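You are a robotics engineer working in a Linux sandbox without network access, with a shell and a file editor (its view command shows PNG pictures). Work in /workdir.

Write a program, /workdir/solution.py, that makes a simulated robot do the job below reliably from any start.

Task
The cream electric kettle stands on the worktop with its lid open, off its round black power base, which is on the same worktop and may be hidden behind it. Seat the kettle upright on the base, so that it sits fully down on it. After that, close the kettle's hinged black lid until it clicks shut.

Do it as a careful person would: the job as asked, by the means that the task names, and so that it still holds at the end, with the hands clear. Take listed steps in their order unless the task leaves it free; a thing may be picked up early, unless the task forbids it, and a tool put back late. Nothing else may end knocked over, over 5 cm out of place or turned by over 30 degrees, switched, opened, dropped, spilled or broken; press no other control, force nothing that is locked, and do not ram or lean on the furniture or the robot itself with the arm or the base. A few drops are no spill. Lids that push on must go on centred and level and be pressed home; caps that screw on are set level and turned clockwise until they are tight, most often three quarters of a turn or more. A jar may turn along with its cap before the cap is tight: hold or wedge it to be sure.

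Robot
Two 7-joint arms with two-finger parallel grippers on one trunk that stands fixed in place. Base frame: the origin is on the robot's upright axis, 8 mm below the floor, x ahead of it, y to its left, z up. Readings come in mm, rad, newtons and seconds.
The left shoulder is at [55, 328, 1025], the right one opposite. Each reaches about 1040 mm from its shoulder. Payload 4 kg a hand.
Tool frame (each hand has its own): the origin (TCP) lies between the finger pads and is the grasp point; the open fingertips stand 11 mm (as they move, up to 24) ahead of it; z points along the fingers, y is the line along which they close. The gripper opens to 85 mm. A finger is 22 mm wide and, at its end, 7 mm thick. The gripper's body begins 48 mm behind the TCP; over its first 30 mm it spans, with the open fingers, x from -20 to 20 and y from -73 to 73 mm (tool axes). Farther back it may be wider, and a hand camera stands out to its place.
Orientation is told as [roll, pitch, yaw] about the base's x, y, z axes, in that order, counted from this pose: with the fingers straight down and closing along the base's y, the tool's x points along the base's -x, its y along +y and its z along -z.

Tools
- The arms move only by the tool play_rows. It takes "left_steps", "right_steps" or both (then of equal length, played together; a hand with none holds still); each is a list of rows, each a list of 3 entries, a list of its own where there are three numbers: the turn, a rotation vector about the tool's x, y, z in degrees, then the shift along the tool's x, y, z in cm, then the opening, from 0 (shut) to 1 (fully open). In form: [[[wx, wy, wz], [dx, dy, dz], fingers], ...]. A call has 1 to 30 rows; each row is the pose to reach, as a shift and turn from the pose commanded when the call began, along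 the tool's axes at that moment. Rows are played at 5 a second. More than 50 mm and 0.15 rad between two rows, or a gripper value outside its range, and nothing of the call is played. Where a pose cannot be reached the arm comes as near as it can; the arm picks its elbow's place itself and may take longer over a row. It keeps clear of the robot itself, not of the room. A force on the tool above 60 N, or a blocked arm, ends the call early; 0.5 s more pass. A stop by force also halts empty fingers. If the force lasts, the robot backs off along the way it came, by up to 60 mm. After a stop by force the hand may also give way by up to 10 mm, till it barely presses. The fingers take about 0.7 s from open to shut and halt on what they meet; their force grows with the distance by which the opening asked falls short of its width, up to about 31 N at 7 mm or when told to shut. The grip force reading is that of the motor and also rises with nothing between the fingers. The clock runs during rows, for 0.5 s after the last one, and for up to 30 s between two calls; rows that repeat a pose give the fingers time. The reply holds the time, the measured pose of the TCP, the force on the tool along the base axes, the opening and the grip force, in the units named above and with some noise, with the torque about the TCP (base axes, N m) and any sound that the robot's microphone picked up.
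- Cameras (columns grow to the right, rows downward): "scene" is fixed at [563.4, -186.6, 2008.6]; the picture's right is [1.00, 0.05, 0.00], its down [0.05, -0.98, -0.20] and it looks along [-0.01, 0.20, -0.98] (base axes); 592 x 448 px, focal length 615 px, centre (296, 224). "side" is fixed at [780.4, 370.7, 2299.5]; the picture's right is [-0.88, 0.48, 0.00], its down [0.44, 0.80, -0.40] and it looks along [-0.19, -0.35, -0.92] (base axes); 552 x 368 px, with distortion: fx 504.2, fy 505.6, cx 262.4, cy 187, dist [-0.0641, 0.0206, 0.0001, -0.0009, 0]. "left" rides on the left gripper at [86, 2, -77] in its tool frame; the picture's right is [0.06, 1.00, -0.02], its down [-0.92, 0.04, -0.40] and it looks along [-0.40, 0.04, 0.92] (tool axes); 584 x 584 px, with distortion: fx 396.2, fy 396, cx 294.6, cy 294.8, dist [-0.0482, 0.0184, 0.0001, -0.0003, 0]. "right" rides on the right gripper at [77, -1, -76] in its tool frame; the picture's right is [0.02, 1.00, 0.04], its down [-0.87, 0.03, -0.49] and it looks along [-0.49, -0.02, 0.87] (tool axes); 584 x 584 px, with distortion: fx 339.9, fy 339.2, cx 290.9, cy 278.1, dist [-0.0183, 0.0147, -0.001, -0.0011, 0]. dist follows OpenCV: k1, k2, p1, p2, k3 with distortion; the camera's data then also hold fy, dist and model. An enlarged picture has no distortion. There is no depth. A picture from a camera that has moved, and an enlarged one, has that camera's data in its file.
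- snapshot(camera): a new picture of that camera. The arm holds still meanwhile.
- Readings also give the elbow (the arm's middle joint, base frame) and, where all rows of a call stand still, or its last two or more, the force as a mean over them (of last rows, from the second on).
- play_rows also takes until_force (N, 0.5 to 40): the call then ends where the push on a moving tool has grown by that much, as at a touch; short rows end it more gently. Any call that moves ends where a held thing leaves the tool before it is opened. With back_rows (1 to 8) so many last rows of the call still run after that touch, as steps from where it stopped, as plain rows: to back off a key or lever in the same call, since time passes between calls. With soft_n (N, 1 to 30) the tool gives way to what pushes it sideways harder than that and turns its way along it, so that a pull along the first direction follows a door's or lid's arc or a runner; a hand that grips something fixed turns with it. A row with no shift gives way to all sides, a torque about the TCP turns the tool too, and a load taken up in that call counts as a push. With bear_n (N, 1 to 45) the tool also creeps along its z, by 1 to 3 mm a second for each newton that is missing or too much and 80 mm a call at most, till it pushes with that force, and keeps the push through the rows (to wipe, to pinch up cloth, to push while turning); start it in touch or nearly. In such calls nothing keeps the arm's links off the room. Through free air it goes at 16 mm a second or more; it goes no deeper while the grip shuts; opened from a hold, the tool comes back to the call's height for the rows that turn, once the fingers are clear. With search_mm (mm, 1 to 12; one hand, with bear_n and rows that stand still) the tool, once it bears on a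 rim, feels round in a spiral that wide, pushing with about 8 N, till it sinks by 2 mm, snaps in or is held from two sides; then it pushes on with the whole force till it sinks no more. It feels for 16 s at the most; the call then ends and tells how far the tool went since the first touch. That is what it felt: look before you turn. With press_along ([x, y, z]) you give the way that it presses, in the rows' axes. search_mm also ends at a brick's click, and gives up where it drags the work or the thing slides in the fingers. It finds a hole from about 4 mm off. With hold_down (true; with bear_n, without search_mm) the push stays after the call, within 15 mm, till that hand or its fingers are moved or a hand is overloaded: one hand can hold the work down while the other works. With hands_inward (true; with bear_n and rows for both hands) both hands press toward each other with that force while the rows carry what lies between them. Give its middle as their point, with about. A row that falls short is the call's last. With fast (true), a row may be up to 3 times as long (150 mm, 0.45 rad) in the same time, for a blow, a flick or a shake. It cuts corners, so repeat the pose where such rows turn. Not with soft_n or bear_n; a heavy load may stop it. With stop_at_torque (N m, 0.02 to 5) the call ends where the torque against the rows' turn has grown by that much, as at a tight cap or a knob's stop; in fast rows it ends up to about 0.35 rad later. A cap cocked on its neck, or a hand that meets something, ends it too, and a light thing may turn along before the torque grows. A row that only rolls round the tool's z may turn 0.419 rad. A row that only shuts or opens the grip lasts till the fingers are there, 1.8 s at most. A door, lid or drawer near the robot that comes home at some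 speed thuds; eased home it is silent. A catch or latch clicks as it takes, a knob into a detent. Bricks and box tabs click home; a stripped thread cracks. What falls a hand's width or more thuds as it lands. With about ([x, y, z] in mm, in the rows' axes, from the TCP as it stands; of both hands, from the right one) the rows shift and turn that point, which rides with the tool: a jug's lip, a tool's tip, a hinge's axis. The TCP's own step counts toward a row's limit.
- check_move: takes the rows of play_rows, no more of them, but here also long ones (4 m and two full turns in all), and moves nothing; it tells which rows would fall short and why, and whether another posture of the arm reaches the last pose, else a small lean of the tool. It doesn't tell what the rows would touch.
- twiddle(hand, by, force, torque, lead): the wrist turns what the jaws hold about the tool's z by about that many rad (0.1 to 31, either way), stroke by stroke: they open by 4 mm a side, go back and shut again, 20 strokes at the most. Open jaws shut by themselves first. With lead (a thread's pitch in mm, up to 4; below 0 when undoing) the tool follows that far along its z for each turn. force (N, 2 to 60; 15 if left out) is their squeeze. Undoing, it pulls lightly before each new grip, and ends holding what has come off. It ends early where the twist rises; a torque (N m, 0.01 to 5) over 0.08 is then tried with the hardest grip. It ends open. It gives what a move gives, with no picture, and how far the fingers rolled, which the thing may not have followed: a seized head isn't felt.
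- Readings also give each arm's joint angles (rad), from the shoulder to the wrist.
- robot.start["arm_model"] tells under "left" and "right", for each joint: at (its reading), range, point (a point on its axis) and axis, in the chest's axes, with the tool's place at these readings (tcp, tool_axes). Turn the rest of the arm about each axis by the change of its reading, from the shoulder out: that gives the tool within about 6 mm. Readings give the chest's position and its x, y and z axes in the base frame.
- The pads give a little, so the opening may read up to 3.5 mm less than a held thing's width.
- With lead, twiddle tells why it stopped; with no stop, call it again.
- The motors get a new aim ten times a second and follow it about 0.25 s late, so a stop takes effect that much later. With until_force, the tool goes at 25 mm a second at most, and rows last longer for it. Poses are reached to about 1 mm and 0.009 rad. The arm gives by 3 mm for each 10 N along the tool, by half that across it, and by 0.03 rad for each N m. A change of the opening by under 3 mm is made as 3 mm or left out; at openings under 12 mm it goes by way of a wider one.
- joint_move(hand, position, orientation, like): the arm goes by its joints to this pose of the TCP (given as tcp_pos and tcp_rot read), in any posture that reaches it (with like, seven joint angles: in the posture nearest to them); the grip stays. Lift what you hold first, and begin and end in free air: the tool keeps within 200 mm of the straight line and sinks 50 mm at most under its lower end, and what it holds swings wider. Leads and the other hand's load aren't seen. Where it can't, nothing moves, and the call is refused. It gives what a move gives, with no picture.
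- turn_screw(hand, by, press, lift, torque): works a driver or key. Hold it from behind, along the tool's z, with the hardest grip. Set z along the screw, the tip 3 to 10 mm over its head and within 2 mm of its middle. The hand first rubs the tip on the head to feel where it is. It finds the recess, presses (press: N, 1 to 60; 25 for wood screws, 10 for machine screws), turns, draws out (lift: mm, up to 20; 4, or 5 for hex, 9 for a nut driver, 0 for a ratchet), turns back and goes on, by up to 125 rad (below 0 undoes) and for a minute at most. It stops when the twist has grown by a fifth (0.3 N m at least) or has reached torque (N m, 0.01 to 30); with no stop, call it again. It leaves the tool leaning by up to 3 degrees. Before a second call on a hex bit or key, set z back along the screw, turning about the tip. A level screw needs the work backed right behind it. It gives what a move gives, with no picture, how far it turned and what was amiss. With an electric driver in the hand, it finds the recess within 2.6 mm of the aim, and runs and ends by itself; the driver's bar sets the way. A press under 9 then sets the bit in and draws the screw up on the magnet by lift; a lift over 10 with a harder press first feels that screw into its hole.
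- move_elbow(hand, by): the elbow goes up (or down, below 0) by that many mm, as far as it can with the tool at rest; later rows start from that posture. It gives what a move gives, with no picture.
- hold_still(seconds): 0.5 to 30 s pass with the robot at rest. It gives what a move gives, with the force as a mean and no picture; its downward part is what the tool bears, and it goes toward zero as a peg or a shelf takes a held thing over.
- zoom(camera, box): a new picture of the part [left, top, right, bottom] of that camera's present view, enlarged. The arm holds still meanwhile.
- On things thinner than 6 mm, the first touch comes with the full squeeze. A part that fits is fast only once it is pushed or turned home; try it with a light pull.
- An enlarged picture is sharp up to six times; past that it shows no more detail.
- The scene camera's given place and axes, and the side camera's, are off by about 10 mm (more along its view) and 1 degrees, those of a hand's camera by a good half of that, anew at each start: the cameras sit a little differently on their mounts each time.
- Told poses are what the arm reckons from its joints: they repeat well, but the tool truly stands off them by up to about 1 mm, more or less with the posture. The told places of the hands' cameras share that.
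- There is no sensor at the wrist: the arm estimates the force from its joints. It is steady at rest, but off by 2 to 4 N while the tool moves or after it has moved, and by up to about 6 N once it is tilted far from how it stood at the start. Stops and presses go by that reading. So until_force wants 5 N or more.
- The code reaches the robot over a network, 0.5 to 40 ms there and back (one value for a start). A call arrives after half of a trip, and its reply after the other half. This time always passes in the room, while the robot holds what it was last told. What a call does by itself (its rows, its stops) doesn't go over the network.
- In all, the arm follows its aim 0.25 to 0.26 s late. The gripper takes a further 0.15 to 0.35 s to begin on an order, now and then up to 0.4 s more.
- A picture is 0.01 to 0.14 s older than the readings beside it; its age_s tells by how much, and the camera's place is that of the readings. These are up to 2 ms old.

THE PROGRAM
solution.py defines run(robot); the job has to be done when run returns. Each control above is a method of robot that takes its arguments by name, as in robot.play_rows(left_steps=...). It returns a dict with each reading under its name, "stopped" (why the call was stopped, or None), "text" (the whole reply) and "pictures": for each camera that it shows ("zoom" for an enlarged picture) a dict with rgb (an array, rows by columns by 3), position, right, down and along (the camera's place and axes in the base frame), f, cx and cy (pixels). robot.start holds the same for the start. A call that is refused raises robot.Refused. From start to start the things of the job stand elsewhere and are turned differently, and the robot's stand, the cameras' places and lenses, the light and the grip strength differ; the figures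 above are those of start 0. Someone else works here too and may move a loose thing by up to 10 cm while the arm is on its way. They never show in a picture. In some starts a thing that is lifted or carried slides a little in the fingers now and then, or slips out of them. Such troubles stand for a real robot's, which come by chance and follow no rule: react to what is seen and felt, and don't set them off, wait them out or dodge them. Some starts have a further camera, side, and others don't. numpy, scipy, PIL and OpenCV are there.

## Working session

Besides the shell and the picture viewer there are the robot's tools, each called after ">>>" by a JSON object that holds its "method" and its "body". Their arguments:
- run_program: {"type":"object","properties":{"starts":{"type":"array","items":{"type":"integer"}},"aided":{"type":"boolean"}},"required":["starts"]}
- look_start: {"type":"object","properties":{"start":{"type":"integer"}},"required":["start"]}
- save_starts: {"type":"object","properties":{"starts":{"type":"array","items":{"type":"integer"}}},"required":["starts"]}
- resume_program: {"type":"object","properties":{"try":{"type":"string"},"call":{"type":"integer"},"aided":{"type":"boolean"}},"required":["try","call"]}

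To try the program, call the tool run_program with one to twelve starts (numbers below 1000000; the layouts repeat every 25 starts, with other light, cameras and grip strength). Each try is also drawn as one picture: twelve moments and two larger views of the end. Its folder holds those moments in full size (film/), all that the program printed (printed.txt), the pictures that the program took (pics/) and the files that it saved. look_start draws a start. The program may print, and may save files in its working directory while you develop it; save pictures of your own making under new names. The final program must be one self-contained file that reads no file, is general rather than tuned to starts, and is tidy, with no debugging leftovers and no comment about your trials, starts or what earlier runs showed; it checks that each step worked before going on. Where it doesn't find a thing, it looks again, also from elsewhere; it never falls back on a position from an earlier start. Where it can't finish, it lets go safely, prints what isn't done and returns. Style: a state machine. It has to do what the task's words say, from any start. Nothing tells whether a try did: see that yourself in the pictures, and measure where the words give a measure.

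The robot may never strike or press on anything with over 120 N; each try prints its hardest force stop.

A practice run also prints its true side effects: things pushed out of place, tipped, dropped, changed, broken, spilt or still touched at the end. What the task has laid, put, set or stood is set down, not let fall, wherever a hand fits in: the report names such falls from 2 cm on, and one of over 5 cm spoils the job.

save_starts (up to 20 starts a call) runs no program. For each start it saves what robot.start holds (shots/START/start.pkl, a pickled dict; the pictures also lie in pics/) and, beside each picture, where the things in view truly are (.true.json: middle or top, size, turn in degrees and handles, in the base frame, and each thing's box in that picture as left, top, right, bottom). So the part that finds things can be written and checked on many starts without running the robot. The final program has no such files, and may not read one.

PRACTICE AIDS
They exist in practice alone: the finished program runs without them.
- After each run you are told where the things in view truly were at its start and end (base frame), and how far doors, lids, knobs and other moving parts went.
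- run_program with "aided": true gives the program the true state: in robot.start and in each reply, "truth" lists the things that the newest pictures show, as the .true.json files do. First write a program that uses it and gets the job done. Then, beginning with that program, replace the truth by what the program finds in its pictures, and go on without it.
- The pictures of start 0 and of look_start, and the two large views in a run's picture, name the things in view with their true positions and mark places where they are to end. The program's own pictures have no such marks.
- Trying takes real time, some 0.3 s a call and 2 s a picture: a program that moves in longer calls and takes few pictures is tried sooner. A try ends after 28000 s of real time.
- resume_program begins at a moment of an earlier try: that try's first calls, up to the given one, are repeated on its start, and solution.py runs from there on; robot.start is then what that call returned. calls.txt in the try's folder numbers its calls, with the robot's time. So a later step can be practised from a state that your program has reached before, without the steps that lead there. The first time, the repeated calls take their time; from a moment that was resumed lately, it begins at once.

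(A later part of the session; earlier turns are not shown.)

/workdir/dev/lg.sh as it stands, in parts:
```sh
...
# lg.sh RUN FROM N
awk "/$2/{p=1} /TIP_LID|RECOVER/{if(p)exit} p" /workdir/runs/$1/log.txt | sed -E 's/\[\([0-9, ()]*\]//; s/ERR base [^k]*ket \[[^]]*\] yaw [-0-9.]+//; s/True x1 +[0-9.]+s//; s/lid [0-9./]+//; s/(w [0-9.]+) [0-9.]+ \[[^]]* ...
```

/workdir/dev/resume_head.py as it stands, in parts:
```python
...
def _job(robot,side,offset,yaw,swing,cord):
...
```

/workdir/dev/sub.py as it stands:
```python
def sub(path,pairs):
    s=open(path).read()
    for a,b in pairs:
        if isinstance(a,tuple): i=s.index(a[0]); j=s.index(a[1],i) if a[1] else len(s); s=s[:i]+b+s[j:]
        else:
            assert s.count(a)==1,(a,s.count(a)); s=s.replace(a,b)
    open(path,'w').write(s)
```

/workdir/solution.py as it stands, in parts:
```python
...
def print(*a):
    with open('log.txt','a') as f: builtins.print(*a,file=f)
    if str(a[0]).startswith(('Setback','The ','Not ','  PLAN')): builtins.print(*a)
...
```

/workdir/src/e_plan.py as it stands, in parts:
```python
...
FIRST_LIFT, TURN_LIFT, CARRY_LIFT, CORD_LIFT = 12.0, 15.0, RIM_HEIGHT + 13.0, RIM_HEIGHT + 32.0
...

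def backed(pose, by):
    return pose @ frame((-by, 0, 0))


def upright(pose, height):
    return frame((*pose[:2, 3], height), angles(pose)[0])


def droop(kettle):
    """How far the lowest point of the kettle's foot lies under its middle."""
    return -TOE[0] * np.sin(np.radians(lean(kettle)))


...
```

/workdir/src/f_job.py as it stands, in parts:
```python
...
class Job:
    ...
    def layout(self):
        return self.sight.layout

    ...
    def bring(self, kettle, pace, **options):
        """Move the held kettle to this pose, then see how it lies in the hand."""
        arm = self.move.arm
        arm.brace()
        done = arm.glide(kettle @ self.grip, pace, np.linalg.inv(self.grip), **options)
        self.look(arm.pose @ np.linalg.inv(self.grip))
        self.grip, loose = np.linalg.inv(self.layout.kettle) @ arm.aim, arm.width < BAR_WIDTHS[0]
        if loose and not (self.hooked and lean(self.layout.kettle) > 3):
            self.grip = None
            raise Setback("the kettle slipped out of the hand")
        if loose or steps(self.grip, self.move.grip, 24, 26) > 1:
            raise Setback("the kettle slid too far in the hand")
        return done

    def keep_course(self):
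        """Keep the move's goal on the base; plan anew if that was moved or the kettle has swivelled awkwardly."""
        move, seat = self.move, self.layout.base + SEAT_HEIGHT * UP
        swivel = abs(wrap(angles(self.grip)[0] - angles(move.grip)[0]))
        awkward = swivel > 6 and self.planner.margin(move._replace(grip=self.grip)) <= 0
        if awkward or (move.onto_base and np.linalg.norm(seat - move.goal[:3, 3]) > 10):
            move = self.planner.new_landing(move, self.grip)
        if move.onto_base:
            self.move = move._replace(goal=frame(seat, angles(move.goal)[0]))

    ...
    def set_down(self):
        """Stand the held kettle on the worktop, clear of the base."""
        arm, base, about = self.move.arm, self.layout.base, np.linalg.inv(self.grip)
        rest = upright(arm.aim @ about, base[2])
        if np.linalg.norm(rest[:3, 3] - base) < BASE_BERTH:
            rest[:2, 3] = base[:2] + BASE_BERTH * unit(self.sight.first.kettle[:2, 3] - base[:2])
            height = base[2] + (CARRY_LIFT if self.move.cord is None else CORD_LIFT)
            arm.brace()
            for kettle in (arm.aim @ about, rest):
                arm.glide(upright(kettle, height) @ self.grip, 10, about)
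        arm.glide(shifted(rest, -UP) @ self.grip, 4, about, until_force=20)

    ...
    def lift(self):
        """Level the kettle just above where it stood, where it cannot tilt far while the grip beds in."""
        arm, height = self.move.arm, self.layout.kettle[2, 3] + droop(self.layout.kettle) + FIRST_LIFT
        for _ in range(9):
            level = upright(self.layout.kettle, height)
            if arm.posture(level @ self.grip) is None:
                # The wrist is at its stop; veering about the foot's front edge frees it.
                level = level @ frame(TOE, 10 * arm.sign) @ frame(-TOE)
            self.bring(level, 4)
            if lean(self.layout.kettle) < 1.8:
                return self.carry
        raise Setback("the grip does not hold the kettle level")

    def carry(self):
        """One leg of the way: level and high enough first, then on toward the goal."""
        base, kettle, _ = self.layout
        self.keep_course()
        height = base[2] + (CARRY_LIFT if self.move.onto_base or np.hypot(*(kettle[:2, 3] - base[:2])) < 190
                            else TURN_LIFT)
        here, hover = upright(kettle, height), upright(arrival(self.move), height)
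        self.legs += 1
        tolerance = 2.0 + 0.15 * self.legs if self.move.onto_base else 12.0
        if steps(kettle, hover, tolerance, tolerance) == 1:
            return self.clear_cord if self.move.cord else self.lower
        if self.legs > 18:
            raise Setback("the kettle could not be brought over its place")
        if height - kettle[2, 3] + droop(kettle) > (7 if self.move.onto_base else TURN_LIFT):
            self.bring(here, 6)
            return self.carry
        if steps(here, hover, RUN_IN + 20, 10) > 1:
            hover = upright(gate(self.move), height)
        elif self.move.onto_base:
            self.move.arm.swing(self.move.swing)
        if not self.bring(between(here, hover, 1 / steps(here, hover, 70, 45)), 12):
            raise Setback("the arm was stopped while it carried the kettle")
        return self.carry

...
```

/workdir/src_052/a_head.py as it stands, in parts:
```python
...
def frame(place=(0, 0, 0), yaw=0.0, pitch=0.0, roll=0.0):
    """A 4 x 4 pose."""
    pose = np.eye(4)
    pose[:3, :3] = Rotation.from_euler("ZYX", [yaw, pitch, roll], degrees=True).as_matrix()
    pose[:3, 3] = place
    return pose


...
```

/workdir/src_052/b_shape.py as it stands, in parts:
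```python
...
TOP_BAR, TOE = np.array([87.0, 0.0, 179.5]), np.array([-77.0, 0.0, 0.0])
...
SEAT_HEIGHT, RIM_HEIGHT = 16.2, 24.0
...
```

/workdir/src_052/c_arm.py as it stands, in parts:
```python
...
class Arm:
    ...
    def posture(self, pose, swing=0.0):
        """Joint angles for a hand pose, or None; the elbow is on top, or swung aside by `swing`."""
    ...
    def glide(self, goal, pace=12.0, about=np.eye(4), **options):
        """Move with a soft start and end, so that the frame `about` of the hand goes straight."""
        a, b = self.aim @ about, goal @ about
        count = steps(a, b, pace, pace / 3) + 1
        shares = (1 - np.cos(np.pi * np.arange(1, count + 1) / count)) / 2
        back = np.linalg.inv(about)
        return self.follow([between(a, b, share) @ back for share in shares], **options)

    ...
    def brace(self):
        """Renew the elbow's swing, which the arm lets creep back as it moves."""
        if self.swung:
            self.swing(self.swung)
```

```bash
cd /workdir && awk '/Setback in carry/{p=1} p' runs/054_start458388/log.txt | sed -E 's/\[\([0-9, ()]*\]//; s/ERR base [^k]*ket \[[^]]*\] yaw [-0-9.]+//; s/True x1 +[0-9.]+s//' | cut -c1-170 | head -110
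```

```text
Setback in carry: the kettle could not be brought over its place
RECOVER
    play left 205.7 [730.2, 89.4, 1137.1] F [2.7, 3.0, -8.8] w 28.8 24.8 [-0.1  1.   0.   1.   1.6 -1.6 -3. ]   OOR 
    play left 207.8 [730.3, 89.5, 1136.7] F [4.4, 3.0, -5.2] w 40.0 2.1 [-0.1  1.   0.   1.   1.6 -1.6 -3. ]    
    play left 210.5 [716.3, 91.5, 1140.3] F [3.0, 1.7, -8.2] w 40.3 2.8 [-0.1  0.9  0.   1.1  1.5 -1.6 -2.6]    
    play left 212.4 [716.3, 91.9, 1139.3] F [3.9, 2.7, -7.5] w 51.2 2.9 [-0.1  0.9  0.   1.1  1.5 -1.6 -2.6]    
    play left 217.2 [704.0, 191.3, 1138.2] F [3.7, 0.5, -5.8] w 51.2 2.7 [-0.3  1.   0.   1.1  1.6 -1.7 -2.6]    
  look 26 True x2  10.9s  lean 10.9/11 lid 2.8/2.9 byaw 98.0 [891.  67.] off [-230.8   88.2   15.2]
    play left 229.9 [703.9, 190.9, 1138.4] F [2.6, 3.0, -2.5] w 28.2 24.9 [-0.3  0.9  0.1  1.1  1.6 -1.7 -2.6]    
Setback in recover: the hand caught in the handle
RECOVER
    play left 234.1 [766.2, 193.5, 1097.8] F [1.0, 2.8, -0.2] w 28.2 24.9 [-0.2  1.2  0.1  0.7  1.6 -1.7 -3. ]    
    play left 235.6 [766.0, 193.1, 1098.5] F [3.8, 2.7, -0.2] w 39.0 0.1 [-0.2  1.2  0.1  0.7  1.6 -1.7 -3.1]    
    play left 237.3 [766.9, 193.3, 1098.3] F [2.3, 3.5, -0.5] w 39.0 0.1 [-0.2  1.2  0.1  0.7  1.6 -1.7 -2.9]    
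    play left 239.0 [766.9, 193.3, 1098.6] F [2.6, 2.6, -1.3] w 50.6 0.1 [-0.2  1.2  0.1  0.7  1.6 -1.7 -2.9]    
    play left 243.8 [753.0, 292.6, 1098.5] F [2.2, 1.7, -1.1] w 50.6 0.0 [-0.4  1.2  0.1  0.5  1.6 -1.8 -3. ]    
  look 27   lean 0.0/0 lid 2.9/2.9 byaw 98.0 [891.  67.] off [-211.7   88.3    0.8]
SURVEY
  look 28   lean 0.0/0 lid 2.6/2.9 byaw -172.0 [891.  67.] off [-211.7   88.3    0.9]
  look 29   lean 0.0/0 lid 2.7/2.9 byaw -172.0 [891.  67.] off [-211.6   88.5    0.9]
  look 30   lean 0.0/0 lid 2.8/2.9 byaw -172.0 [891.  67.] off [-211.5   88.5    0.9]
  PLAN cord 120 36 0.61
APPROACH
  PLAN 23.8 left offset 94 from [679.4 154.1 919.3] 22 to [890.8  65.5 934.5] 105 swing 45 2.0s
    play left 322.8 [400.0, 209.7, 1259.8] F [-1.0, -0.2, 0.3] w 50.6 0.0 [ 0.2 -0.6  0.   2.1  2.8 -0.6  2.3]    
  look 31   lean 0.0/0 lid 2.8/2.9 byaw 98.0 [891.  67.] off [-211.7   88.4    1. ]
  look 32   lean 0.1/0 lid 2.8/2.9 byaw 98.0 [891.  67.] off [-211.6   88.5    0.9]
GRASP
    play left 367.0 [739.7, 231.2, 1099.1] F [1.4, 3.5, -1.5] w 50.6 0.0 [-0.3  0.9 -0.   1.3  1.5 -1.4 -2.5]    
  look 33   lean 0.1/0 lid 1.2/2.9 byaw 98.0 [891.  67.] off [-211.6   88.5    1. ]
    play left 370.6 [758.7, 190.9, 1098.7] F [2.7, 1.7, -1.8] w 50.6 0.0 [-0.3  0.9 -0.1  1.3  1.5 -1.4 -2.5]    
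  look 34   lean 0.0/0 lid 2.8/2.9 byaw 98.0 [891.  67.] off [-211.7   88.2    0.9]
    play left 373.2 [758.6, 191.2, 1099.1] F [2.8, 1.7, -1.7] w 39.0 0.0 [-0.3  0.9 -0.1  1.3  1.5 -1.4 -2.5]    
    play left 374.9 [758.4, 191.0, 1099.0] F [1.8, 3.0, 0.2] w 39.0 0.2 [-0.3  0.9 -0.1  1.3  1.5 -1.4 -2.7]    
    play left 376.5 [758.5, 191.1, 1098.2] F [2.2, 1.5, 0.0] w 29.4 25.1 [-0.3  0.9 -0.1  1.3  1.5 -1.4 -2.7]    
LIFT
    play left 378.2 [758.6, 192.0, 1110.0] F [2.0, 1.6, -9.8] w 29.1 24.9 [-0.3  0.9 -0.1  1.3  1.5 -1.4 -2.7]    
  look 35   lean 1.0/1 lid 2.2/2.9 byaw 98.0 [891.  67.] off [-214.5   87.8   14.7]
CARRY
    play left 380.8 [755.2, 191.2, 1134.6] F [1.8, 1.7, -10.7] w 29.1 24.6 [-0.3  0.8 -0.1  1.3  1.5 -1.4 -2.7]    
  look 36   lean 0.3/0 lid 2.3/2.9 byaw 98.0 [891.  67.] off [-214.8   87.3   38. ]
CARRY
    play left 384.9 [781.7, 187.4, 1134.1] F [0.4, 1.1, -9.1] w 28.5 24.9 [-0.1  0.6 -0.1  1.7  0.9 -1.  -2.3]    
  look 37   lean 0.4/1 lid 2.0/2.9 byaw 98.0 [891.  67.] off [-165.8   50.4   37. ]
CARRY
    play left 388.2 [792.2, 173.9, 1136.0] F [-5.6, 4.4, -5.0] w 28.2 25.1 [ 0.4  0.6  0.2  1.8 -0.1 -0.8 -1.8]    
  look 38   lean 14.2/14 lid 2.5/2.9 byaw 99.0 [892.  66.] off [-155.2   60.1   29. ]
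CARRY
  PLAN anew, swivel 15
Setback in carry: the base is out of reach as the kettle lies in the hand
RECOVER
    play left 391.2 [781.6, 213.8, 1147.6] F [-2.4, 0.1, -8.6] w 28.2 24.3 [ 0.2  0.6  0.1  1.9  0.  -1.  -2. ]    
    play left 393.7 [712.3, 170.7, 1148.0] F [-2.7, 2.0, -8.8] w 28.2 25.0 [ 0.4  0.5  0.1  2.1 -0.2 -1.1 -1.9]    
    play left 397.5 [712.6, 171.8, 1095.2] F [-1.6, 0.4, 0.7] w 28.2 25.3 [ 0.3  0.6  0.1  2.1 -0.2 -1.3 -2. ]    
    play left 399.4 [712.9, 172.4, 1095.8] F [-1.8, 3.0, 2.4] w 38.4 0.0 [ 0.3  0.6  0.1  2.1 -0.2 -1.3 -2. ]    
    play left 403.1 [705.0, 163.2, 1096.5] F [-1.0, 1.5, 0.4] w 38.7 0.1 [ 0.2  0.6  0.2  2.1  0.3 -1.2 -1.8]    
    play left 404.6 [705.1, 163.2, 1096.6] F [-0.2, 1.1, -0.6] w 49.6 0.1 [ 0.2  0.6  0.2  2.1  0.4 -1.2 -1.8]    
    play left 409.3 [613.9, 203.6, 1096.7] F [-0.3, 1.2, -0.3] w 49.6 0.1 [ 0.2  0.5  0.2  2.4  0.4 -1.4 -1.8]    
  look 39   lean 0.0/0 lid 3.0/2.9 byaw 99.0 [893.  66.] off [-220.9   12.8    1.2]
SURVEY
  look 40   lean 0.1/0 lid 2.9/2.9 byaw -171.0 [893.  66.] off [-220.7   12.8    0.8]
  look 41   lean 0.1/0 lid 3.0/2.9 byaw -171.0 [893.  66.] off [-220.6   12.9    0.7]
  look 42   lean 0.1/0 lid 3.1/2.9 byaw -171.0 [893.  66.] off [-220.6   12.8    0.9]
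  PLAN cord 116 39 0.63
APPROACH
  PLAN 36.3 left offset 70 from [672.9  77.5 918.9] 64 to [893.5  64.6 934.3] 132 swing 30 2.2s
    play left 489.6 [400.1, 210.0, 1259.6] F [-1.1, 0.8, 0.5] w 49.6 0.1 [ 0.2 -0.6  0.   2.1  2.8 -0.6  2.3]    
  look 43   lean 0.1/0 lid 3.0/2.9 byaw -171.0 [893.  66.] off [-220.8   12.7    0.9]
  look 44   lean 0.1/0 lid 2.9/2.9 byaw 99.0 [893.  66.] off [-220.7   12.6    1. ]
GRASP
    play left 531.0 [676.1, 191.9, 1097.9] F [0.2, 1.7, -0.6] w 49.6 0.0 [-0.2  0.6 -0.   2.   1.1 -1.3 -2. ]    
  look 45   lean 0.1/0 lid 3.0/2.9 byaw 99.0 [893.  66.] off [-220.8   12.5    1. ]
    play left 534.4 [706.7, 159.0, 1098.0] F [1.3, 2.8, -0.4] w 49.6 0.0 [-0.2  0.7 -0.1  1.9  1.  -1.2 -2. ]    
  look 46   lean 0.1/0 lid 2.7/2.9 byaw 99.0 [893.  66.] off [-220.9   12.3    1.4]
    play left 536.6 [707.5, 159.6, 1098.3] F [1.3, 2.9, 0.2] w 38.7 0.0 [-0.2  0.7 -0.1  1.9  1.  -1.2 -2. ]    
    play left 538.3 [706.8, 158.8, 1098.7] F [2.2, 1.8, -0.3] w 38.7 0.0 [-0.2  0.7 -0.1  1.9  1.  -1.3 -2.2]    
    play left 540.8 [707.1, 159.6, 1097.7] F [1.3, 1.2, -3.4] w 30.1 24.7 [-0.2  0.7 -0.1  1.9  1.  -1.3 -2.1]    
LIFT
    play left 542.4 [707.1, 158.8, 1111.0] F [0.9, 2.3, -9.6] w 30.1 24.8 [-0.2  0.7 -0.1  1.9  1.  -1.2 -2.2]    
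  look 47   lean 0.5/0 lid 2.5/2.9 byaw 99.0 [893.  66.] off [-222.2   10.9   15.3]
CARRY
    play left 544.9 [706.7, 157.3, 1133.8] F [-0.3, 2.4, -10.3] w 30.1 25.0 [-0.2  0.6 -0.1  1.9  1.  -1.2 -2.2]    
  look 48   lean 0.4/0 lid 2.5/2.9 byaw 99.0 [893.  66.] off [-222.7    9.4   38.1]
CARRY
    play left 547.8 [725.2, 153.8, 1133.1] F [0.2, 1.6, -9.3] w 29.1 25.3 [ 0.1  0.6 -0.1  2.   0.3 -1.1 -1.8]    
  look 49   lean 0.2/0 lid 2.8/2.9 byaw 99.0 [893.  66.] off [-172.9   -2.3   37.4]
CARRY
    play left 550.7 [741.4, 142.3, 1136.1] F [-6.9, 2.0, -4.6] w 27.2 25.1 [ 0.4  0.6 -0.   1.9 -0.5 -1.1 -1.4]    
  look 50   lean 4.4/4 lid 2.8/2.9 byaw 99.0 [893.  66.] off [-158.1  -18.1   39.6]
CARRY
  PLAN anew, swivel 15
  PLAN 31.7 yaw 114 swing 45
    play left 553.3 [759.3, 141.8, 1134.1] F [-6.6, 3.1, -3.3] w 27.5 25.2 [ 0.5  0.7 -0.   1.8 -0.8 -1.2 -1.3]    
  look 51   lean 4.1/4 lid 2.5/2.9 byaw 99.0 [893.  66.] off [-151.7   -6.4   31.6]
Setback in carry: the kettle slid too far in the hand
RECOVER
    play left 555.5 [761.2, 153.0, 1147.5] F [-3.2, 0.0, -9.3] w 27.5 24.6 [ 0.5  0.7 -0.   1.8 -0.8 -1.2 -1.3]    
    play left 557.8 [688.0, 177.4, 1148.7] F [-2.8, 0.1, -9.3] w 27.5 24.8 [ 0.5  0.6 -0.   2.  -0.8 -1.3 -1.4]    
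    play left 561.6 [688.4, 178.6, 1097.5] F [-4.9, 3.3, 4.5] w 27.5 24.7 [ 0.5  0.7 -0.   2.1 -0.7 -1.4 -1.5]    
    play left 563.9 [688.3, 179.0, 1097.8] F [-3.9, 2.0, 1.8] w 38.7 0.1 [ 0.5  0.7 -0.   2.1 -0.7 -1.4 -1.5]    
    play left 567.8 [659.8, 170.8, 1096.5] F [-0.7, 0.3, -0.5] w 38.7 0.1 [ 0.2  0.5  0.   2.3  0.1 -1.2 -1.6]    
    play left 569.5 [659.8, 170.8, 1096.5] F [-0.7, 0.3, -0.4] w 49.9 0.0 [ 0.2  0.5  0.   2.3  0.1 -1.2 -1.6]    
    play left 573.6 [580.0, 195.1, 1096.0] F [-1.0, -0.1, -0.9] w 49.9 0.0 [-0.2  0.5 -0.6  2.5  0.  -1.4 -1.3]   OOR 
  look 52   lean 0.0/0 lid 3.2/2.9 byaw 99.0 [893.  66.] off [-220.3   15.9    1.2]
SURVEY
  look 53   lean 0.1/0 lid 3.0/2.9 byaw -171.0 [893.  66.] off [-220.    15.8    0.9]
  look 54   lean 0.0/0 lid 2.8/2.9 byaw -171.0 [893.  66.] off [-220.   16.    1.]
  look 55   lean 0.1/0 lid 3.0/2.9 byaw -171.0 [893.  66.] off [-219.9   15.8    1. ]
  PLAN cord 124 39 0.64
APPROACH
```

```bash
cd /workdir && cat dev/crop2.py; cat dev/crop3.py; grep -n "CORD_LIFT" -r src src_052 | cut -c1-170; ls -d src_*; ls dev/*.py
```

```text
# crop2.py RUN cams n1 n2 ... : large crops round the base
import pickle,cv2,numpy as np,sys
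run=sys.argv[1]; cams=sys.argv[2].split(','); ims=[]
for n in map(int,sys.argv[3:]):
    d=pickle.load(open('/workdir/runs/%s/look%02d.pkl'%(run,n),'rb')); b=(d['truth'] or d['expected'])[0]+(0,0,30)
    for c,p,_ in d['rec'][0]['shots']:
        if c not in cams: continue
        l=(b-p['position'])@np.column_stack([p['right'],p['down'],p['along']]); u=p['f']*l[:2]/l[2]+(p['cx'],p['cy']); s=2.4/(p['f']/l[2])
        g=cv2.GaussianBlur(p['rgb'],(0,0),0.7)
        im=cv2.warpAffine(np.uint8(255*np.clip(g/110.,0,1)**0.5),np.array([[s,0,330-s*u[0]],[0,s,220-s*u[1]]]),(660,440),flags=cv2.INTER_CUBIC)[:,:,::-1].copy()
        cv2.putText(im,'%d %s'%(n,c),(4,16),0,0.5,(0,0,255),1); ims.append(im)
while len(ims)%2: ims.append(ims[0]*0)
cv2.imwrite('/workdir/pics/m.png',np.vstack([np.hstack(ims[i:i+2]) for i in range(0,len(ims),2)]))
# crop3.py RUN x,y,z cams(0..3) call... : crops from a clean run
import cv2,numpy as np,sys,glob,json,itertools
run=sys.argv[1]; b=np.array(eval(sys.argv[2]),float); files=iter(sorted(glob.glob(f'/workdir/runs/{run}/pics/*_zoom.png'))); F={}
for l in open(f'/workdir/runs/{run}/calls.txt'):
    if 'zoom' in l: F[int(l.split()[0])]=next(files)
ims=[]
for n in map(int,sys.argv[4:]):
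    for c in sys.argv[3]:
        f=F[n+int(c)]; p=json.load(open(f[:-3]+'json')); g=cv2.GaussianBlur(cv2.imread(f),(0,0),0.6)
        l=(b-p['position'])@np.column_stack([p['right'],p['down'],p['along']]); u=p['f']*l[:2]/l[2]+(p['cx'],p['cy']); s=1.4/(p['f']/l[2])
        im=cv2.warpAffine(np.uint8(255*np.clip(g/130.,0,1)**0.55),np.array([[s,0,220-s*u[0]],[0,s,170-s*u[1]]]),(440,340),flags=cv2.INTER_CUBIC)
        cv2.putText(im,'%d %s'%(n,c),(4,16),0,0.5,(0,0,255),1); ims.append(im)
while len(ims)%3: ims.append(ims[0]*0)
cv2.imwrite('/workdir/pics/m.png',np.vstack([np.hstack(ims[i:i+3]) for i in range(0,len(ims),3)]))
src/e_plan.py:5:FIRST_LIFT, TURN_LIFT, CARRY_LIFT, CORD_LIFT = 12.0, 15.0, RIM_HEIGHT + 13.0, RIM_HEIGHT + 32.0
src/f_job.py:131:            height = base[2] + (CARRY_LIFT if self.move.cord is None else CORD_LIFT)
src_052/e_plan.py:5:FIRST_LIFT, TURN_LIFT, CARRY_LIFT, CORD_LIFT = 12.0, 15.0, RIM_HEIGHT + 13.0, RIM_HEIGHT + 32.0
src_052/f_job.py:121:            height = base[2] + (CARRY_LIFT if self.move.cord is None else CORD_LIFT)
src_041
src_052
dev/cam.py
dev/crop.py
dev/crop2.py
dev/crop3.py
dev/e1.py
dev/e2.py
dev/e3.py
dev/e4.py
dev/exp1.py
dev/exp10.py
dev/exp11.py
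dev/exp12.py
dev/exp13.py
dev/exp2.py
dev/exp3.py
dev/exp4.py
dev/exp5.py
dev/exp6.py
dev/exp7.py
dev/exp8.py
dev/exp9.py
dev/job0.py
dev/kin.py
dev/lib0.py
dev/margins.py
dev/mkstate.py
dev/model3.py
dev/off.py
dev/resume_head.py
dev/rimtest.py
dev/shape1.py
dev/shape2.py
dev/sight_truth.py
dev/sliptest.py
dev/solution_020.py
dev/solution_038.py
dev/solution_041.py
dev/solution_052.py
dev/state15.py
dev/state15a.py
dev/state15b.py
dev/state608.py
dev/sub.py
dev/t1.py
dev/t_anew.py
dev/t_clean.py
dev/t_cord.py
dev/t_cord0.py
dev/t_cordplan.py
dev/t_cordplan2.py
dev/t_force.py
dev/t_lay.py
dev/t_mc.py
dev/t_mc0.py
dev/t_mem.py
dev/t_plan.py
dev/t_prop.py
dev/t_push.py
dev/t_reach.py
dev/t_replay.py
dev/t_rsum.py
dev/t_show.py
dev/t_str.py
dev/t_swiv.py
dev/t_torque.py
dev/t_why.py
dev/t_why2.py
dev/t_why3.py
dev/trace.py
dev/xs.py
```

```bash
cd /workdir && awk '/look 55/{p=1} p' runs/054_start458388/log.txt | sed -E 's/\[\([0-9, ()]*\]//; s/ERR base [^k]*ket \[[^]]*\] yaw [-0-9.]+//; s/True x1 +[0-9.]+s//' | cut -c1-170 | head -70
```

```text
  look 55   lean 0.1/0 lid 3.0/2.9 byaw -171.0 [893.  66.] off [-219.9   15.8    1. ]
  PLAN cord 124 39 0.64
APPROACH
  PLAN 36.3 left offset 70 from [673.6  80.6 918.9] 81 to [893.5  64.8 934.1] 132 swing 30 2.5s
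    play left 656.5 [400.2, 210.3, 1259.4] F [-0.1, 0.5, -0.3] w 49.9 0.1 [ 0.2 -0.6  0.   2.1  2.8 -0.6  2.3]    
  look 56   lean 0.0/0 lid 3.0/2.9 byaw -171.0 [893.  66.] off [-220.    15.8    0.9]
  look 57   lean 0.1/0 lid 2.9/2.9 byaw 99.0 [893.  66.] off [-220.    15.8    1.1]
GRASP
    play left 698.2 [642.5, 190.3, 1098.1] F [-0.9, 0.9, 0.3] w 49.9 0.0 [-0.1  0.5 -0.1  2.3  0.6 -1.3 -1.7]    
  look 58   lean 0.1/0 lid 3.0/2.9 byaw 99.0 [893.  66.] off [-220.    15.7    1.1]
    play left 701.8 [682.4, 168.5, 1098.6] F [-1.1, 1.2, 0.5] w 49.9 0.0 [-0.   0.6 -0.1  2.2  0.5 -1.2 -1.7]    
  look 59   lean 0.1/0 lid 2.8/2.9 byaw 99.0 [893.  66.] off [-220.1   15.8    1.4]
    play left 704.5 [682.3, 168.8, 1098.9] F [-1.1, 1.3, 0.6] w 38.7 0.0 [-0.   0.6 -0.1  2.2  0.5 -1.2 -1.7]    
    play left 706.2 [682.0, 169.3, 1098.4] F [-0.3, 1.7, -1.0] w 38.7 0.1 [-0.1  0.6 -0.1  2.2  0.5 -1.3 -1.8]    
    play left 708.4 [681.8, 169.6, 1097.5] F [0.0, 0.3, -0.6] w 30.1 24.9 [-0.1  0.6 -0.1  2.2  0.5 -1.3 -1.8]    
LIFT
    play left 709.9 [682.4, 169.4, 1111.1] F [-0.7, 0.6, -11.2] w 30.1 25.0 [-0.1  0.6 -0.1  2.2  0.5 -1.2 -1.9]    
  look 60   lean 0.5/0 lid 2.7/2.9 byaw 99.0 [893.  66.] off [-219.4   14.6   15.5]
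CARRY
    play left 712.6 [682.7, 167.6, 1133.3] F [1.2, 1.1, -10.1] w 30.1 25.1 [-0.1  0.5 -0.2  2.1  0.5 -1.2 -1.9]    
  look 61   lean 0.6/1 lid 2.7/2.9 byaw 99.0 [893.  66.] off [-218.9   12.8   38.1]
CARRY
    play left 715.5 [710.7, 156.9, 1133.3] F [-2.4, 1.2, -9.5] w 29.4 25.1 [ 0.2  0.5 -0.1  2.1 -0.1 -1.1 -1.6]    
  look 62   lean 0.4/0 lid 2.9/2.9 byaw 99.0 [893.  66.] off [-166.8    3.1   37.3]
CARRY
    play left 718.4 [739.4, 137.8, 1132.5] F [-4.0, 1.5, -6.7] w 29.1 24.6 [ 0.5  0.6 -0.1  1.9 -0.7 -1.1 -1.3]    
  look 63   lean 0.9/1 lid 3.0/2.9 byaw 99.0 [893.  66.] off [-113.    -8.9   37. ]
CARRY
    play left 721.4 [772.5, 114.1, 1133.2] F [-5.5, 1.3, -8.1] w 28.8 24.9 [ 0.6  0.8 -0.1  1.4 -1.2 -1.3 -0.9]    
  look 64   lean 0.8/1 lid 2.8/2.9 byaw 99.0 [893.  66.] off [-57.8 -16.1  37.9]
CARRY
    play left 727.9 [815.6, 100.0, 1134.0] F [-4.7, 1.1, -7.1] w 28.8 24.7 [ 0.9  0.9  0.6  1.3 -1.6 -0.8 -0.9]    
  look 65   lean 0.2/0 lid 3.1/2.9 byaw 99.0 [893.  66.] off [-15.9 -27.5  36.2]
CARRY
    play left 730.4 [859.4, 87.1, 1134.4] F [-4.4, 0.9, -8.9] w 28.8 25.1 [ 0.9  1.   0.6  1.1 -1.7 -0.8 -0.7]    
  look 66   lean 0.3/0 lid 2.9/2.9 byaw 99.0 [893.  66.] off [ 28.5 -40.4  36.9]
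CARRY
CLEAR_CORD
    play left 732.9 [854.0, 95.9, 1118.4] F [-3.7, 0.7, -8.4] w 28.8 24.7 [ 0.9  1.   0.6  1.1 -1.6 -0.8 -0.8]    
  look 67   lean 3.2/3 lid 3.0/2.9 byaw 99.0 [893.  66.] off [ 27.7 -40.4  26. ]
    play left 735.7 [844.8, 108.9, 1118.0] F [-5.1, 0.9, -8.4] w 28.8 25.1 [ 0.9  1.   0.6  1.2 -1.6 -0.8 -0.9]    
  look 68   lean 3.8/4 lid 3.2/2.9 byaw 99.0 [893.  66.] off [ 20.5 -28.8  26.6]
    play left 738.6 [836.9, 121.1, 1117.8] F [-3.7, -1.3, -8.5] w 28.8 25.1 [ 0.9  1.   0.6  1.3 -1.5 -0.8 -1. ]    
  look 69   lean 3.7/4 lid 3.1/2.9 byaw 99.0 [893.  66.] off [ 12.3 -16.6  26.5]
    play left 741.4 [828.8, 132.2, 1117.6] F [-3.3, -2.1, -9.8] w 28.5 24.7 [ 0.9  1.   0.6  1.3 -1.5 -0.8 -1. ]    
  look 70   lean 4.8/5 lid 3.0/2.9 byaw 99.0 [893.  66.] off [ 5.3 -9.  28.1]
    play left 744.1 [825.7, 138.7, 1117.7] F [-2.6, -1.7, -7.9] w 27.5 25.2 [ 0.9  1.   0.7  1.4 -1.4 -0.8 -1.1]    
  look 71   lean 4.8/5 lid 3.0/2.9 byaw 97.0 [893.  68.] off [ 2.9 -5.9 28. ]
    play left 746.5 [823.6, 140.5, 1118.3] F [-2.3, -1.4, -7.9] w 27.2 25.2 [ 0.9  1.   0.7  1.4 -1.4 -0.8 -1.1]    
  look 72   lean 4.7/5 lid 3.0/2.9 byaw 96.0 [893.  69.] off [ 2.6 -4.2 28.5]
LOWER
    play left 749.2 [829.8, 132.9, 1114.0] F [-3.8, 0.7, -4.5] w 26.9 24.9 [ 0.9  1.   0.7  1.3 -1.5 -0.8 -0.9]    
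  look 73   lean 1.3/1 lid 2.9/2.9 byaw 96.0 [893.  69.] off [ 3.3 -2.9 18.3]
RELEASE
    play left 752.2 [830.2, 133.0, 1114.0] F [-4.2, 0.1, 0.5] w 39.0 0.0 [ 0.9  1.   0.7  1.3 -1.5 -0.8 -0.9]    
    play left 753.3 [830.1, 130.8, 1114.2] F [-4.5, 1.4, 0.9] w 39.0 0.0 [ 0.9  0.9  0.6  1.3 -1.5 -0.7 -0.9]    
    play left 755.0 [830.1, 130.8, 1114.5] F [-4.4, 0.6, 1.0] w 49.9 0.2 [ 0.9  0.9  0.6  1.3 -1.5 -0.7 -0.9]    
    play left 760.5 [737.5, 93.8, 1112.7] F [-2.6, 0.3, 0.8] w 49.9 0.0 [ 1.1  0.8  0.6  1.6 -1.5 -0.9 -0.9]    
  look 74   lean 0.2/0 lid 2.7/2.9 byaw 96.0 [893.  69.] off [ 4.5 -3.7 16.8]
PRESS_LID
    play left 767.5 [737.2, 93.5, 1112.9] F [-4.2, 1.3, -0.9] w 0.0 19.4 [ 0.7  0.8  0.   1.5 -1.2 -1.2 -0.8]    
  look 75   lean 0.2/0 lid 2.6/2.9 byaw 96.0 [893.  69.] off [ 4.5 -3.7 16.6]
  look 76   lean 0.1/0 lid 2.7/2.9 byaw 96.0 [893.  69.] off [ 4.3 -3.6 16.6]
  look 77   lean 0.2/0 lid 2.7/2.9 byaw 96.0 [893.  69.] off [ 4.4 -3.8 16.7]
  look 78   lean 0.2/0 lid 2.9/2.9 byaw 96.0 [893.  69.] off [ 4.3 -3.9 16.7]
    play left 783.4 [898.3, 55.0, 1177.0] F [-1.9, 0.2, 7.7] w 0.0 14.6 [ 0.5  0.8  0.   1.1 -1.1 -0.5  0.9]    
    play left 786.3 [898.3, 54.9, 1176.5] F [-1.6, 0.1, 9.9] w 0.0 14.7 [ 0.5  0.8  0.   1.1 -1.1 -0.5  0.9]    : [[1.0, 0.0, 0.0002], [0.0, 1.0, 0.0], [-0.0002, 0.0, 1.0
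    play left 789.2 [898.6, 54.3, 1173.1] F [2.0, -2.6, 16.0] w 0.0 14.9 [ 0.5  0.8  0.   1.2 -1.  -0.6  0.9]  click  heard: click
    play left 790.7 [897.4, 55.9, 1196.6] F [-2.6, 0.9, -1.0] w 0.0 18.6 [ 0.5  0.8  0.   1.1 -1.2 -0.5  1.1]    
  look 79   lean 0.2/0 lid 0.0/-0.0 byaw 96.0 [893.  69.] off [ 4.2 -3.9 16.7]
```

```bash
cd /workdir && python3 dev/crop2.py 054_start458388 right,scene 49 50 && echo ok
```

```text
ok
```

View /workdir/pics/m.png

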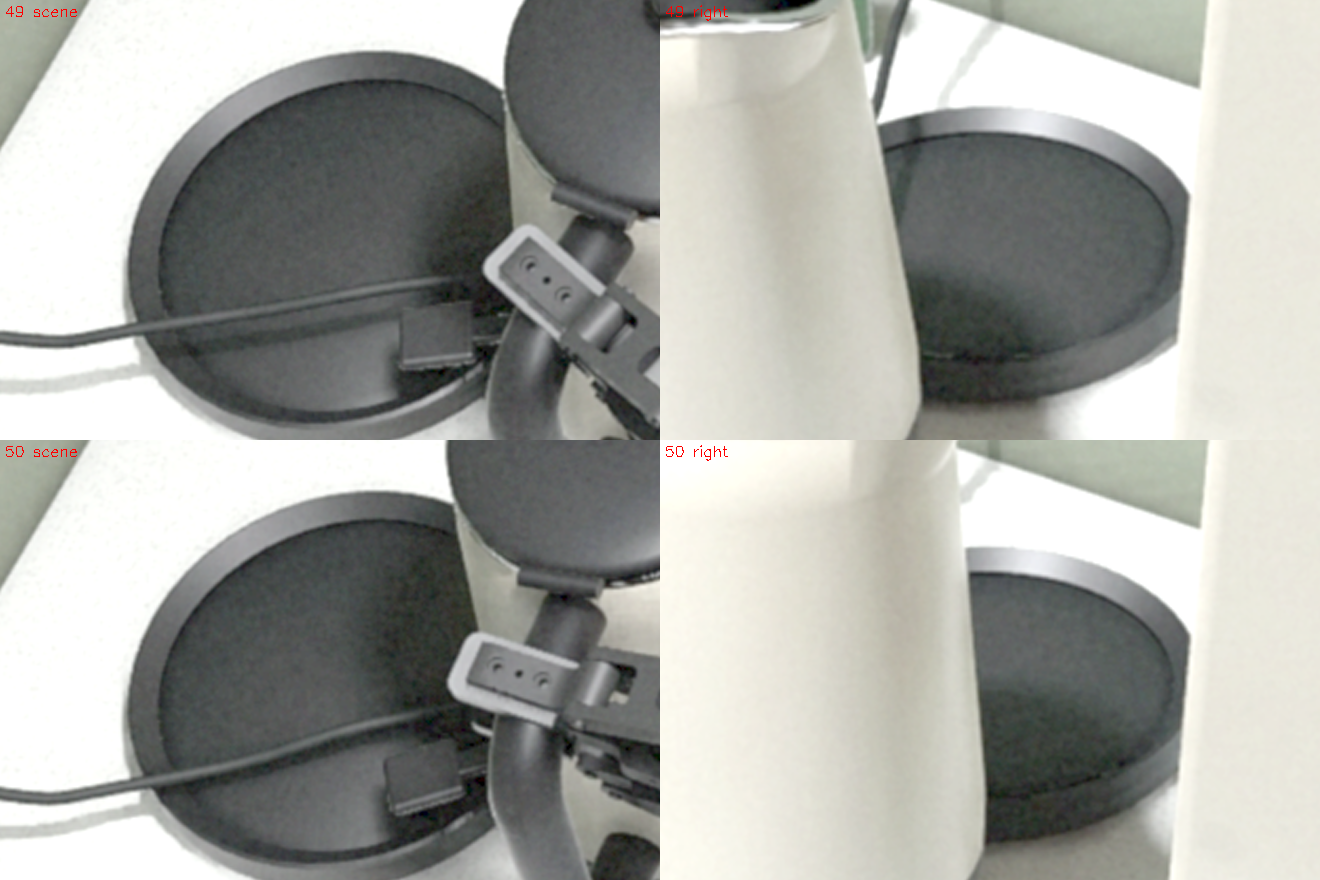

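```bash
cd /workdir && cat dev/resume_head.py | cut -c1-220; echo ----; cat dev/mkstate.py | cut -c1-260; echo ----; cat mk.sh; echo ---; cat dev/sliptest.py | cut -c1-220; echo; grep -n "RIM_HEIGHT\b.*=\|^TOE\|^TOP_BAR" src/*.py | head
```

```text
def _prep(robot):
    pics={}
    for cam in ('scene','left','right','side'):
        try: pics[cam]=robot.snapshot(camera=cam)['pictures'][cam]
        except robot.Refused: pass
    robot.start['pictures']=pics
def _job(robot,side,offset,yaw,swing,cord):
    _prep(robot); job=Job(_Robot(robot)); s=job.sight; arm=job.arms[side]; arm.opening=0
    s.learnt,s.doubt=np.array(_STATE['learnt']),np.array(_STATE['doubt'])
    s.layout,s.first=[Layout(*map(np.array,_STATE[k])) for k in ('layout','first')]
    s.cord=Cord(*cord); job.untouched=False
    job.move=Move(30,arm,COCKED@hook(offset),frame(s.layout.base+SEAT_HEIGHT*UP,yaw),swing,True,s.cord)
    job.grip=np.linalg.inv(s.layout.kettle)@arm.aim
    return job
----
# mkstate.py RUN N : replay looks 0..N, print a literal of the sight's state
import sys
exec(open('/workdir/dev/off.py').read())
S,files=open_run(sys.argv[1])
for i,f in enumerate(files[:int(sys.argv[2])+1]):
    d=pickle.load(open(f,'rb')); k=iter(range(len(d['rec'])))
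    S.views=lambda region: mkviews(S,d,min(next(k,9),len(d['rec'])-1),())
    E=d['expected'] and S.layout and Layout(*d['expected'])._replace(base=S.layout.base)
    assert S.look(E,d['standing'])
l=lambda L:[np.asarray(x).tolist() for x in L]
print('\n_STATE=',repr(dict(learnt=S.learnt.tolist(),doubt=S.doubt.tolist(),layout=l(S.layout),first=l(S.first))))
----
#!/bin/bash
# mk.sh [trace|crutch]
cd /workdir; cat src/a_head.py src/b_shape.py src/c_arm.py src/d_sight.py src/e_plan.py src/f_job.py > solution.py
[ "$1" = trace ] && cat dev/trace.py >> solution.py
[ "$1" = crutch ] && sed 's/^CRUTCH=False/CRUTCH=True/' dev/trace.py >> solution.py
python3 -c "import ast;ast.parse(open('solution.py').read())"; wc -l solution.py
---

_carry=Job.carry
def carry(s):
    d=np.hypot(*(s.layout.kettle[:2,3]-s.layout.base[:2])); k=int(s.layout.base[0])%3
    if s.move.onto_base and not hasattr(s,'did') and s.legs>0 and d<(400,170,30)[k]:
        s.did=True; print('  PLAN slip test at %.0f'%d)
        s.move.arm.grip(48); s.move.arm.grip(0); s.bring(s.layout.kettle,5)
    return _carry(s)
Job.carry=carry

src/b_shape.py:20:TOP_BAR, TOE = np.array([87.0, 0.0, 179.5]), np.array([-77.0, 0.0, 0.0])
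src/b_shape.py:22:SEAT_HEIGHT, RIM_HEIGHT = 16.2, 24.0
src/f_job.py:263:            dipped = frame((*place, before[2] + RIM_HEIGHT + 2.0), bearing, 3.5) @ frame(yaw=yaw - bearing)
```

```bash
cd /workdir && ls shots | tr '\n' ' '; echo; grep -n "" runs/054_start458388/calls.txt | sed -n '55,85p' | cut -c1-100; cat dev/exp13.py | cut -c1-200 | head -40
```

```text
0 1 10 11 12 13 14 15 16 17 18 19 2 20 21 22 23 24 3 4 458388 5 6 7 772748 8 9 
55:55 153.5 s zoom
56:56 153.5 s zoom
57:57 156.9 s play_rows
58:58 156.9 s zoom
59:59 157.0 s zoom
60:60 157.0 s zoom
61:61 157.0 s zoom
62:62 160.0 s play_rows
63:63 160.0 s zoom
64:64 160.0 s zoom
65:65 160.1 s zoom
66:66 160.1 s zoom
67:67 162.2 s play_rows
68:68 163.9 s play_rows
69:69 165.6 s play_rows
70:70 167.2 s play_rows
71:71 167.2 s zoom
72:72 167.2 s zoom
73:73 167.3 s zoom
74:74 167.3 s zoom
75:75 169.4 s play_rows
76:76 169.4 s zoom
77:77 169.4 s zoom
78:78 169.4 s zoom
79:79 169.4 s zoom
80:80 172.0 s play_rows
81:81 172.0 s zoom
82:82 172.0 s zoom
83:83 172.1 s zoom
84:84 172.1 s zoom
85:85 174.0 s play_rows

_clear=Job.clear_cord
def clear_cord(s):
    if not hasattr(s,'did'):
        s.did=True; print('SLACKEN'); c=s.move.cord; L,R=s.arms
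        along=apply(frame(yaw=c.bearing-90),(1,0,0))
        prop=frame(apply(frame(s.layout.base,c.bearing+70),(90,0,13)),-45,28,-40)@frame((-20,0,0))
        L.grip(0)
        a=L.aim; g=backed(shifted(prop,-22*along),90)
        for k in (0.25,0.5,0.75,1):
            p=between(a,g,k); L.hop(p,L.posture(p))
        L.glide(shifted(prop,-22*along),8,until_force=10); s.look()
        for d in (15,38):
            L.glide(shifted(prop,d*along),4,until_force=20); s.look()
        L.glide(shifted(prop,10*along),8); L.glide(g,8); s.look()
        for k in (0.75,0.5,0.25,0):
            p=between(a,g,k); L.hop(p,L.posture(p))
        s.look()
        s.move=s.move._replace(goal=frame(s.layout.base+SEAT_HEIGHT*UP,angles(s.move.goal)[0]),swing=-45)
        return s.carry
    return _clear(s)
Job.clear_cord=clear_cord
```

```bash
cd /workdir && export OMP_NUM_THREADS=1 && cp -r src src_054 && python3 - <<'E'
exec(open('dev/sub.py').read())
sub('src/e_plan.py',[("RIM_HEIGHT + 13.0, RIM_HEIGHT + 32.0","RIM_HEIGHT + 13.0, RIM_HEIGHT + 23.0"),
('''def backed(pose, by):''','''def clearance(move):
    """How high the kettle is carried to pass over the rim, and over a cord that lies on it."""
    return CARRY_LIFT if move.cord is None else CORD_LIFT


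def backed(pose, by):''')])
sub('src/f_job.py',[
('''    def keep_course(self):''','''    def levelled(self, kettle, height):
        """The held kettle upright at this height; where the wrist would be at its stop, veered about its toe."""
        arm, level = self.move.arm, upright(kettle, height)
        veered = (level @ frame(TOE, veer * arm.sign) @ frame(-TOE) for veer in range(0, 41, 10))
        return next((pose for pose in veered if arm.posture(pose @ self.grip) is not None), level)

    def keep_course(self):'''),
('''        rest = upright(arm.aim @ about, base[2])
''','''        rest = self.levelled(arm.aim @ about, base[2])
'''),
('''            height = base[2] + (CARRY_LIFT if self.move.cord is None else CORD_LIFT)
            arm.brace()
            for kettle in (arm.aim @ about, rest):
                arm.glide(upright(kettle, height) @ self.grip, 10, about)
''','''            arm.brace()
            for kettle in (arm.aim @ about, rest):
                arm.glide(self.levelled(kettle, base[2] + clearance(self.move)) @ self.grip, 10, about)
'''),
('''        arm, height = self.move.arm, self.layout.kettle[2, 3] + droop(self.layout.kettle) + FIRST_LIFT
        for _ in range(9):
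            level = upright(self.layout.kettle, height)
            if arm.posture(level @ self.grip) is None:
                # The wrist is at its stop; veering about the foot's front edge frees it.
                level = level @ frame(TOE, 10 * arm.sign) @ frame(-TOE)
            self.bring(level, 4)
''','''        height = self.layout.kettle[2, 3] + droop(self.layout.kettle) + FIRST_LIFT
        for _ in range(9):
            self.bring(self.levelled(self.layout.kettle, height), 4)
'''),
('''        height = base[2] + (CARRY_LIFT if self.move.onto_base or np.hypot(*(kettle[:2, 3] - base[:2])) < 190
                            else TURN_LIFT)
''','''        passing = self.move.onto_base or np.hypot(*(kettle[:2, 3] - base[:2])) < 190
        height = base[2] + (clearance(self.move) if passing else TURN_LIFT)
'''),
('''            self.bring(here, 6)
''','''            self.bring(self.levelled(kettle, height), 6)
'''),
])
E
./mk.sh && cat dev/off.py | cut -c1-200 && cat dev/t_anew.py | cut -c1-220
```

```text
1320 solution.py
import pickle,types,json,glob,time,sys,warnings
for n in ('a_head','b_shape','c_arm','d_sight'): exec(compile(open('/workdir/src/%s.py'%n).read(),'/workdir/src/%s.py'%n,'exec'))
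np.set_printoptions(precision=1,suppress=True,linewidth=200)
def truth_layout(tr,old=None):
    base,ket,lid=old if old else (None,None,None)
    for x in tr:
        if x['name']=='kettle':
            a=np.radians(x['yaw']); ket=frame(np.array([x['centre'][0],x['centre'][1],x['foot_top_z'][0]])-31.5*np.array([np.cos(a),np.sin(a),0]),x['yaw'])
        if x['name']=='kettle lid': lid=x['now']
        if x['name']=='kettle base' and 'top' in x: base=np.array(x['top'])-16.6*UP
    return Layout(base,ket,lid)
def draw(S,last=None,out='/workdir/pics/m.png',s=1.5,cols=2):
    views,matches,layout=last or S.last; ims=[]; C=S.shapes.placed(layout)
    for v,(line,edge,found) in zip(views,matches):
        im=cv2.cvtColor(np.uint8(np.clip(v.light*220,0,255)),cv2.COLOR_GRAY2BGR); im=cv2.resize(im,None,fx=s,fy=s,interpolation=cv2.INTER_CUBIC)
        m=cv2.resize(v.clear,im.shape[1::-1],interpolation=0)==0; im[m,0]=np.minimum(im[m,0].astype(int)+50,255)
        at,far=v.project(spots(line,C)); miss=np.abs(np.sum((at-edge)*line.normal,1)*far/v.focal)
        for p,f,e,d in zip(at,found,miss,line.dark):
            c=((0,255,0) if d else (255,255,0)) if f and e<1.5 else ((0,0,255) if d else (255,0,255))
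            cv2.circle(im,tuple(int(x) for x in np.rint((p+.5)*s-.5)),1,c,-1)
        ims.append(im)
    w=max(i.shape[1] for i in ims);h=max(i.shape[0] for i in ims); cols=min(cols,len(ims))
    W=np.zeros((h*((len(ims)+cols-1)//cols),w*cols,3),'uint8')
    for i,m in enumerate(ims): W[h*(i//cols):h*(i//cols)+m.shape[0],w*(i%cols):w*(i%cols)+m.shape[1]]=m
    cv2.imwrite(out,W)
def errs(L,T):
    return 'base %s ket %s yaw %.1f lean %.1f lid %.1f'%(L.base-T.base,L.kettle[:3,3]-T.kettle[:3,3],wrap(angles(L.kettle)[0]-angles(T.kettle)[0]),lean(L.kettle),L.lid-T.lid)
def open_run(run):
    R=types.SimpleNamespace(start=pickle.load(open(f'/workdir/runs/{run}/start.pkl','rb')))
    return Sight(R,[Arm(R,s) for s in('left','right')]),sorted(glob.glob(f'/workdir/runs/{run}/look*.pkl'))
def mkviews(S,d,k=0,skip=()):
    r=d['rec'][k]
    return [View(c,p,S.error(S.learnt,c),d['balls'],r['middle']) for c,p,_ in r['shots'] if c not in skip]
__name__='x'
exec(open('/workdir/dev/t_plan.py').read())
for st in map(int,sys.argv[1:]):
    arms,S,P=setup(st); out=[]
    for i in range(2):
        m=P.next_move(); out.append(desc(m)); start=S.layout.kettle
        S.layout=S.layout._replace(kettle=upright(between(start,gate(m),0.5),start[2,3]+30)); r=[]
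        for sw in (-20,-10,10,20):
            g=frame(TOP_BAR,sw)@frame(-TOP_BAR)@m.grip
            if P.margin(m._replace(grip=g))>0: r.append('.'); continue
            try: n=P.new_landing(m,g); r.append('%.0f/%d/w%.0f'%(angles(n.goal)[0]%360,n.swing,n.worth))
            except Setback: r.append('X')
        out.append('['+' '.join(r)+']'); S.layout=S.layout._replace(kettle=m.goal)
        if m.onto_base: break
    print(st,' '.join(out),flush=True)
```

```bash
cd /workdir && export OMP_NUM_THREADS=1 && python3 dev/mkstate.py 054_start458388 8 > dev/state458.py && ./mk.sh trace && cat dev/state458.py dev/resume_head.py >> solution.py && cat >> solution.py <<'E'

def run(robot):
    job=_job(robot,0,94,105,45,(124,36,0.53)); job.legs=1
    state,setbacks=job.carry,0
    for count in itertools.count():
        if state is None or setbacks>3 or count>60: break
        try: state=state()
        except (Setback, robot.Refused) as trouble:
            print("Setback in %s: %s" % (state.__name__, trouble)); state,setbacks=job.recover,setbacks+1
    print('The end',job.seated,job.shut)
E
```

```text
1392 solution.py
```

>>> {"method": "resume_program", "body": {"try": "054_start458388", "call": 79, "aided": true}}

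```text
start 458388: the program ran to its end; ended at 276 s after 122 calls; force stops 0; side effects: none; picture: runs/055_start458388/film.png
truly, at the start (base frame, mm): kettle middle [651.0, 84.0, 1017.0], turned 1.0 degrees; kettle base top [891.0, 67.0, 936.0], turned -172.0 degrees; kettle lid middle [673.0, 85.0, 1176.0], turned to 82.0 degrees (shut 0.0, open 82.0); towel warmer door middle [694.0, -361.0, 1118.0], turned to 0.0 degrees (shut 0.0, open 110.0); sponge middle [523.0, 265.0, 936.0]; dish cloth middle [850.0, -354.0, 1260.0], its own corners [[710.0, -224.0, 1261.0], [719.0, -484.0, 1261.0], [981.0, -479.0, 1260.0], [973.0, -219.0, 1262.0]], 100% lying open; top right counter drawer middle [713.0, -387.0, 797.0], slid to 0.0 (shut 0.0, open 475.0); kettle switch middle [677.0, -12.0, 941.0], turned to -0.0 degrees (shut 0.0, open 14.0)
truly, at the end (base frame, mm): kettle middle [887.0, 101.0, 1033.0], turned 105.0 degrees; kettle base top [891.0, 71.0, 936.0], turned -175.0 degrees; kettle lid middle [894.0, 74.0, 1134.0], turned to -0.0 degrees (shut 0.0, open 82.0); towel warmer door middle [694.0, -361.0, 1118.0], turned to 0.0 degrees (shut 0.0, open 110.0); sponge middle [523.0, 265.0, 936.0]; dish cloth middle [850.0, -354.0, 1260.0], its own corners [[710.0, -224.0, 1261.0], [719.0, -484.0, 1261.0], [981.0, -479.0, 1260.0], [973.0, -219.0, 1262.0]], 100% lying open
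truly, parts that move: kettle lid turns from 0 (shut) to 82 (open) degrees: 82 at the start, -0 to 82 on the way, -0 at the end; towel warmer door turns from 0 (shut) to 110 (open) degrees: 0 at the start, 0 to 0 on the way, 0 at the end; top right counter drawer slides from 0 (shut) to 475 (open) mm: 0 at the start, 0 to 0 on the way, 0 at the end; kettle switch turns from 0 (shut) to 14 (open) degrees: -0 at the start, -0 to -0 on the way, 0 at the end; soap dispenser pump slides from 0 (shut) to 13 (open) mm: -0 at the start, -0 to -0 on the way, -0 at the end; tap lever turns from 0 (shut) to 40 (open) degrees: 0 at the start, 0 to 0 on the way, 0 at the end
The end True True
```

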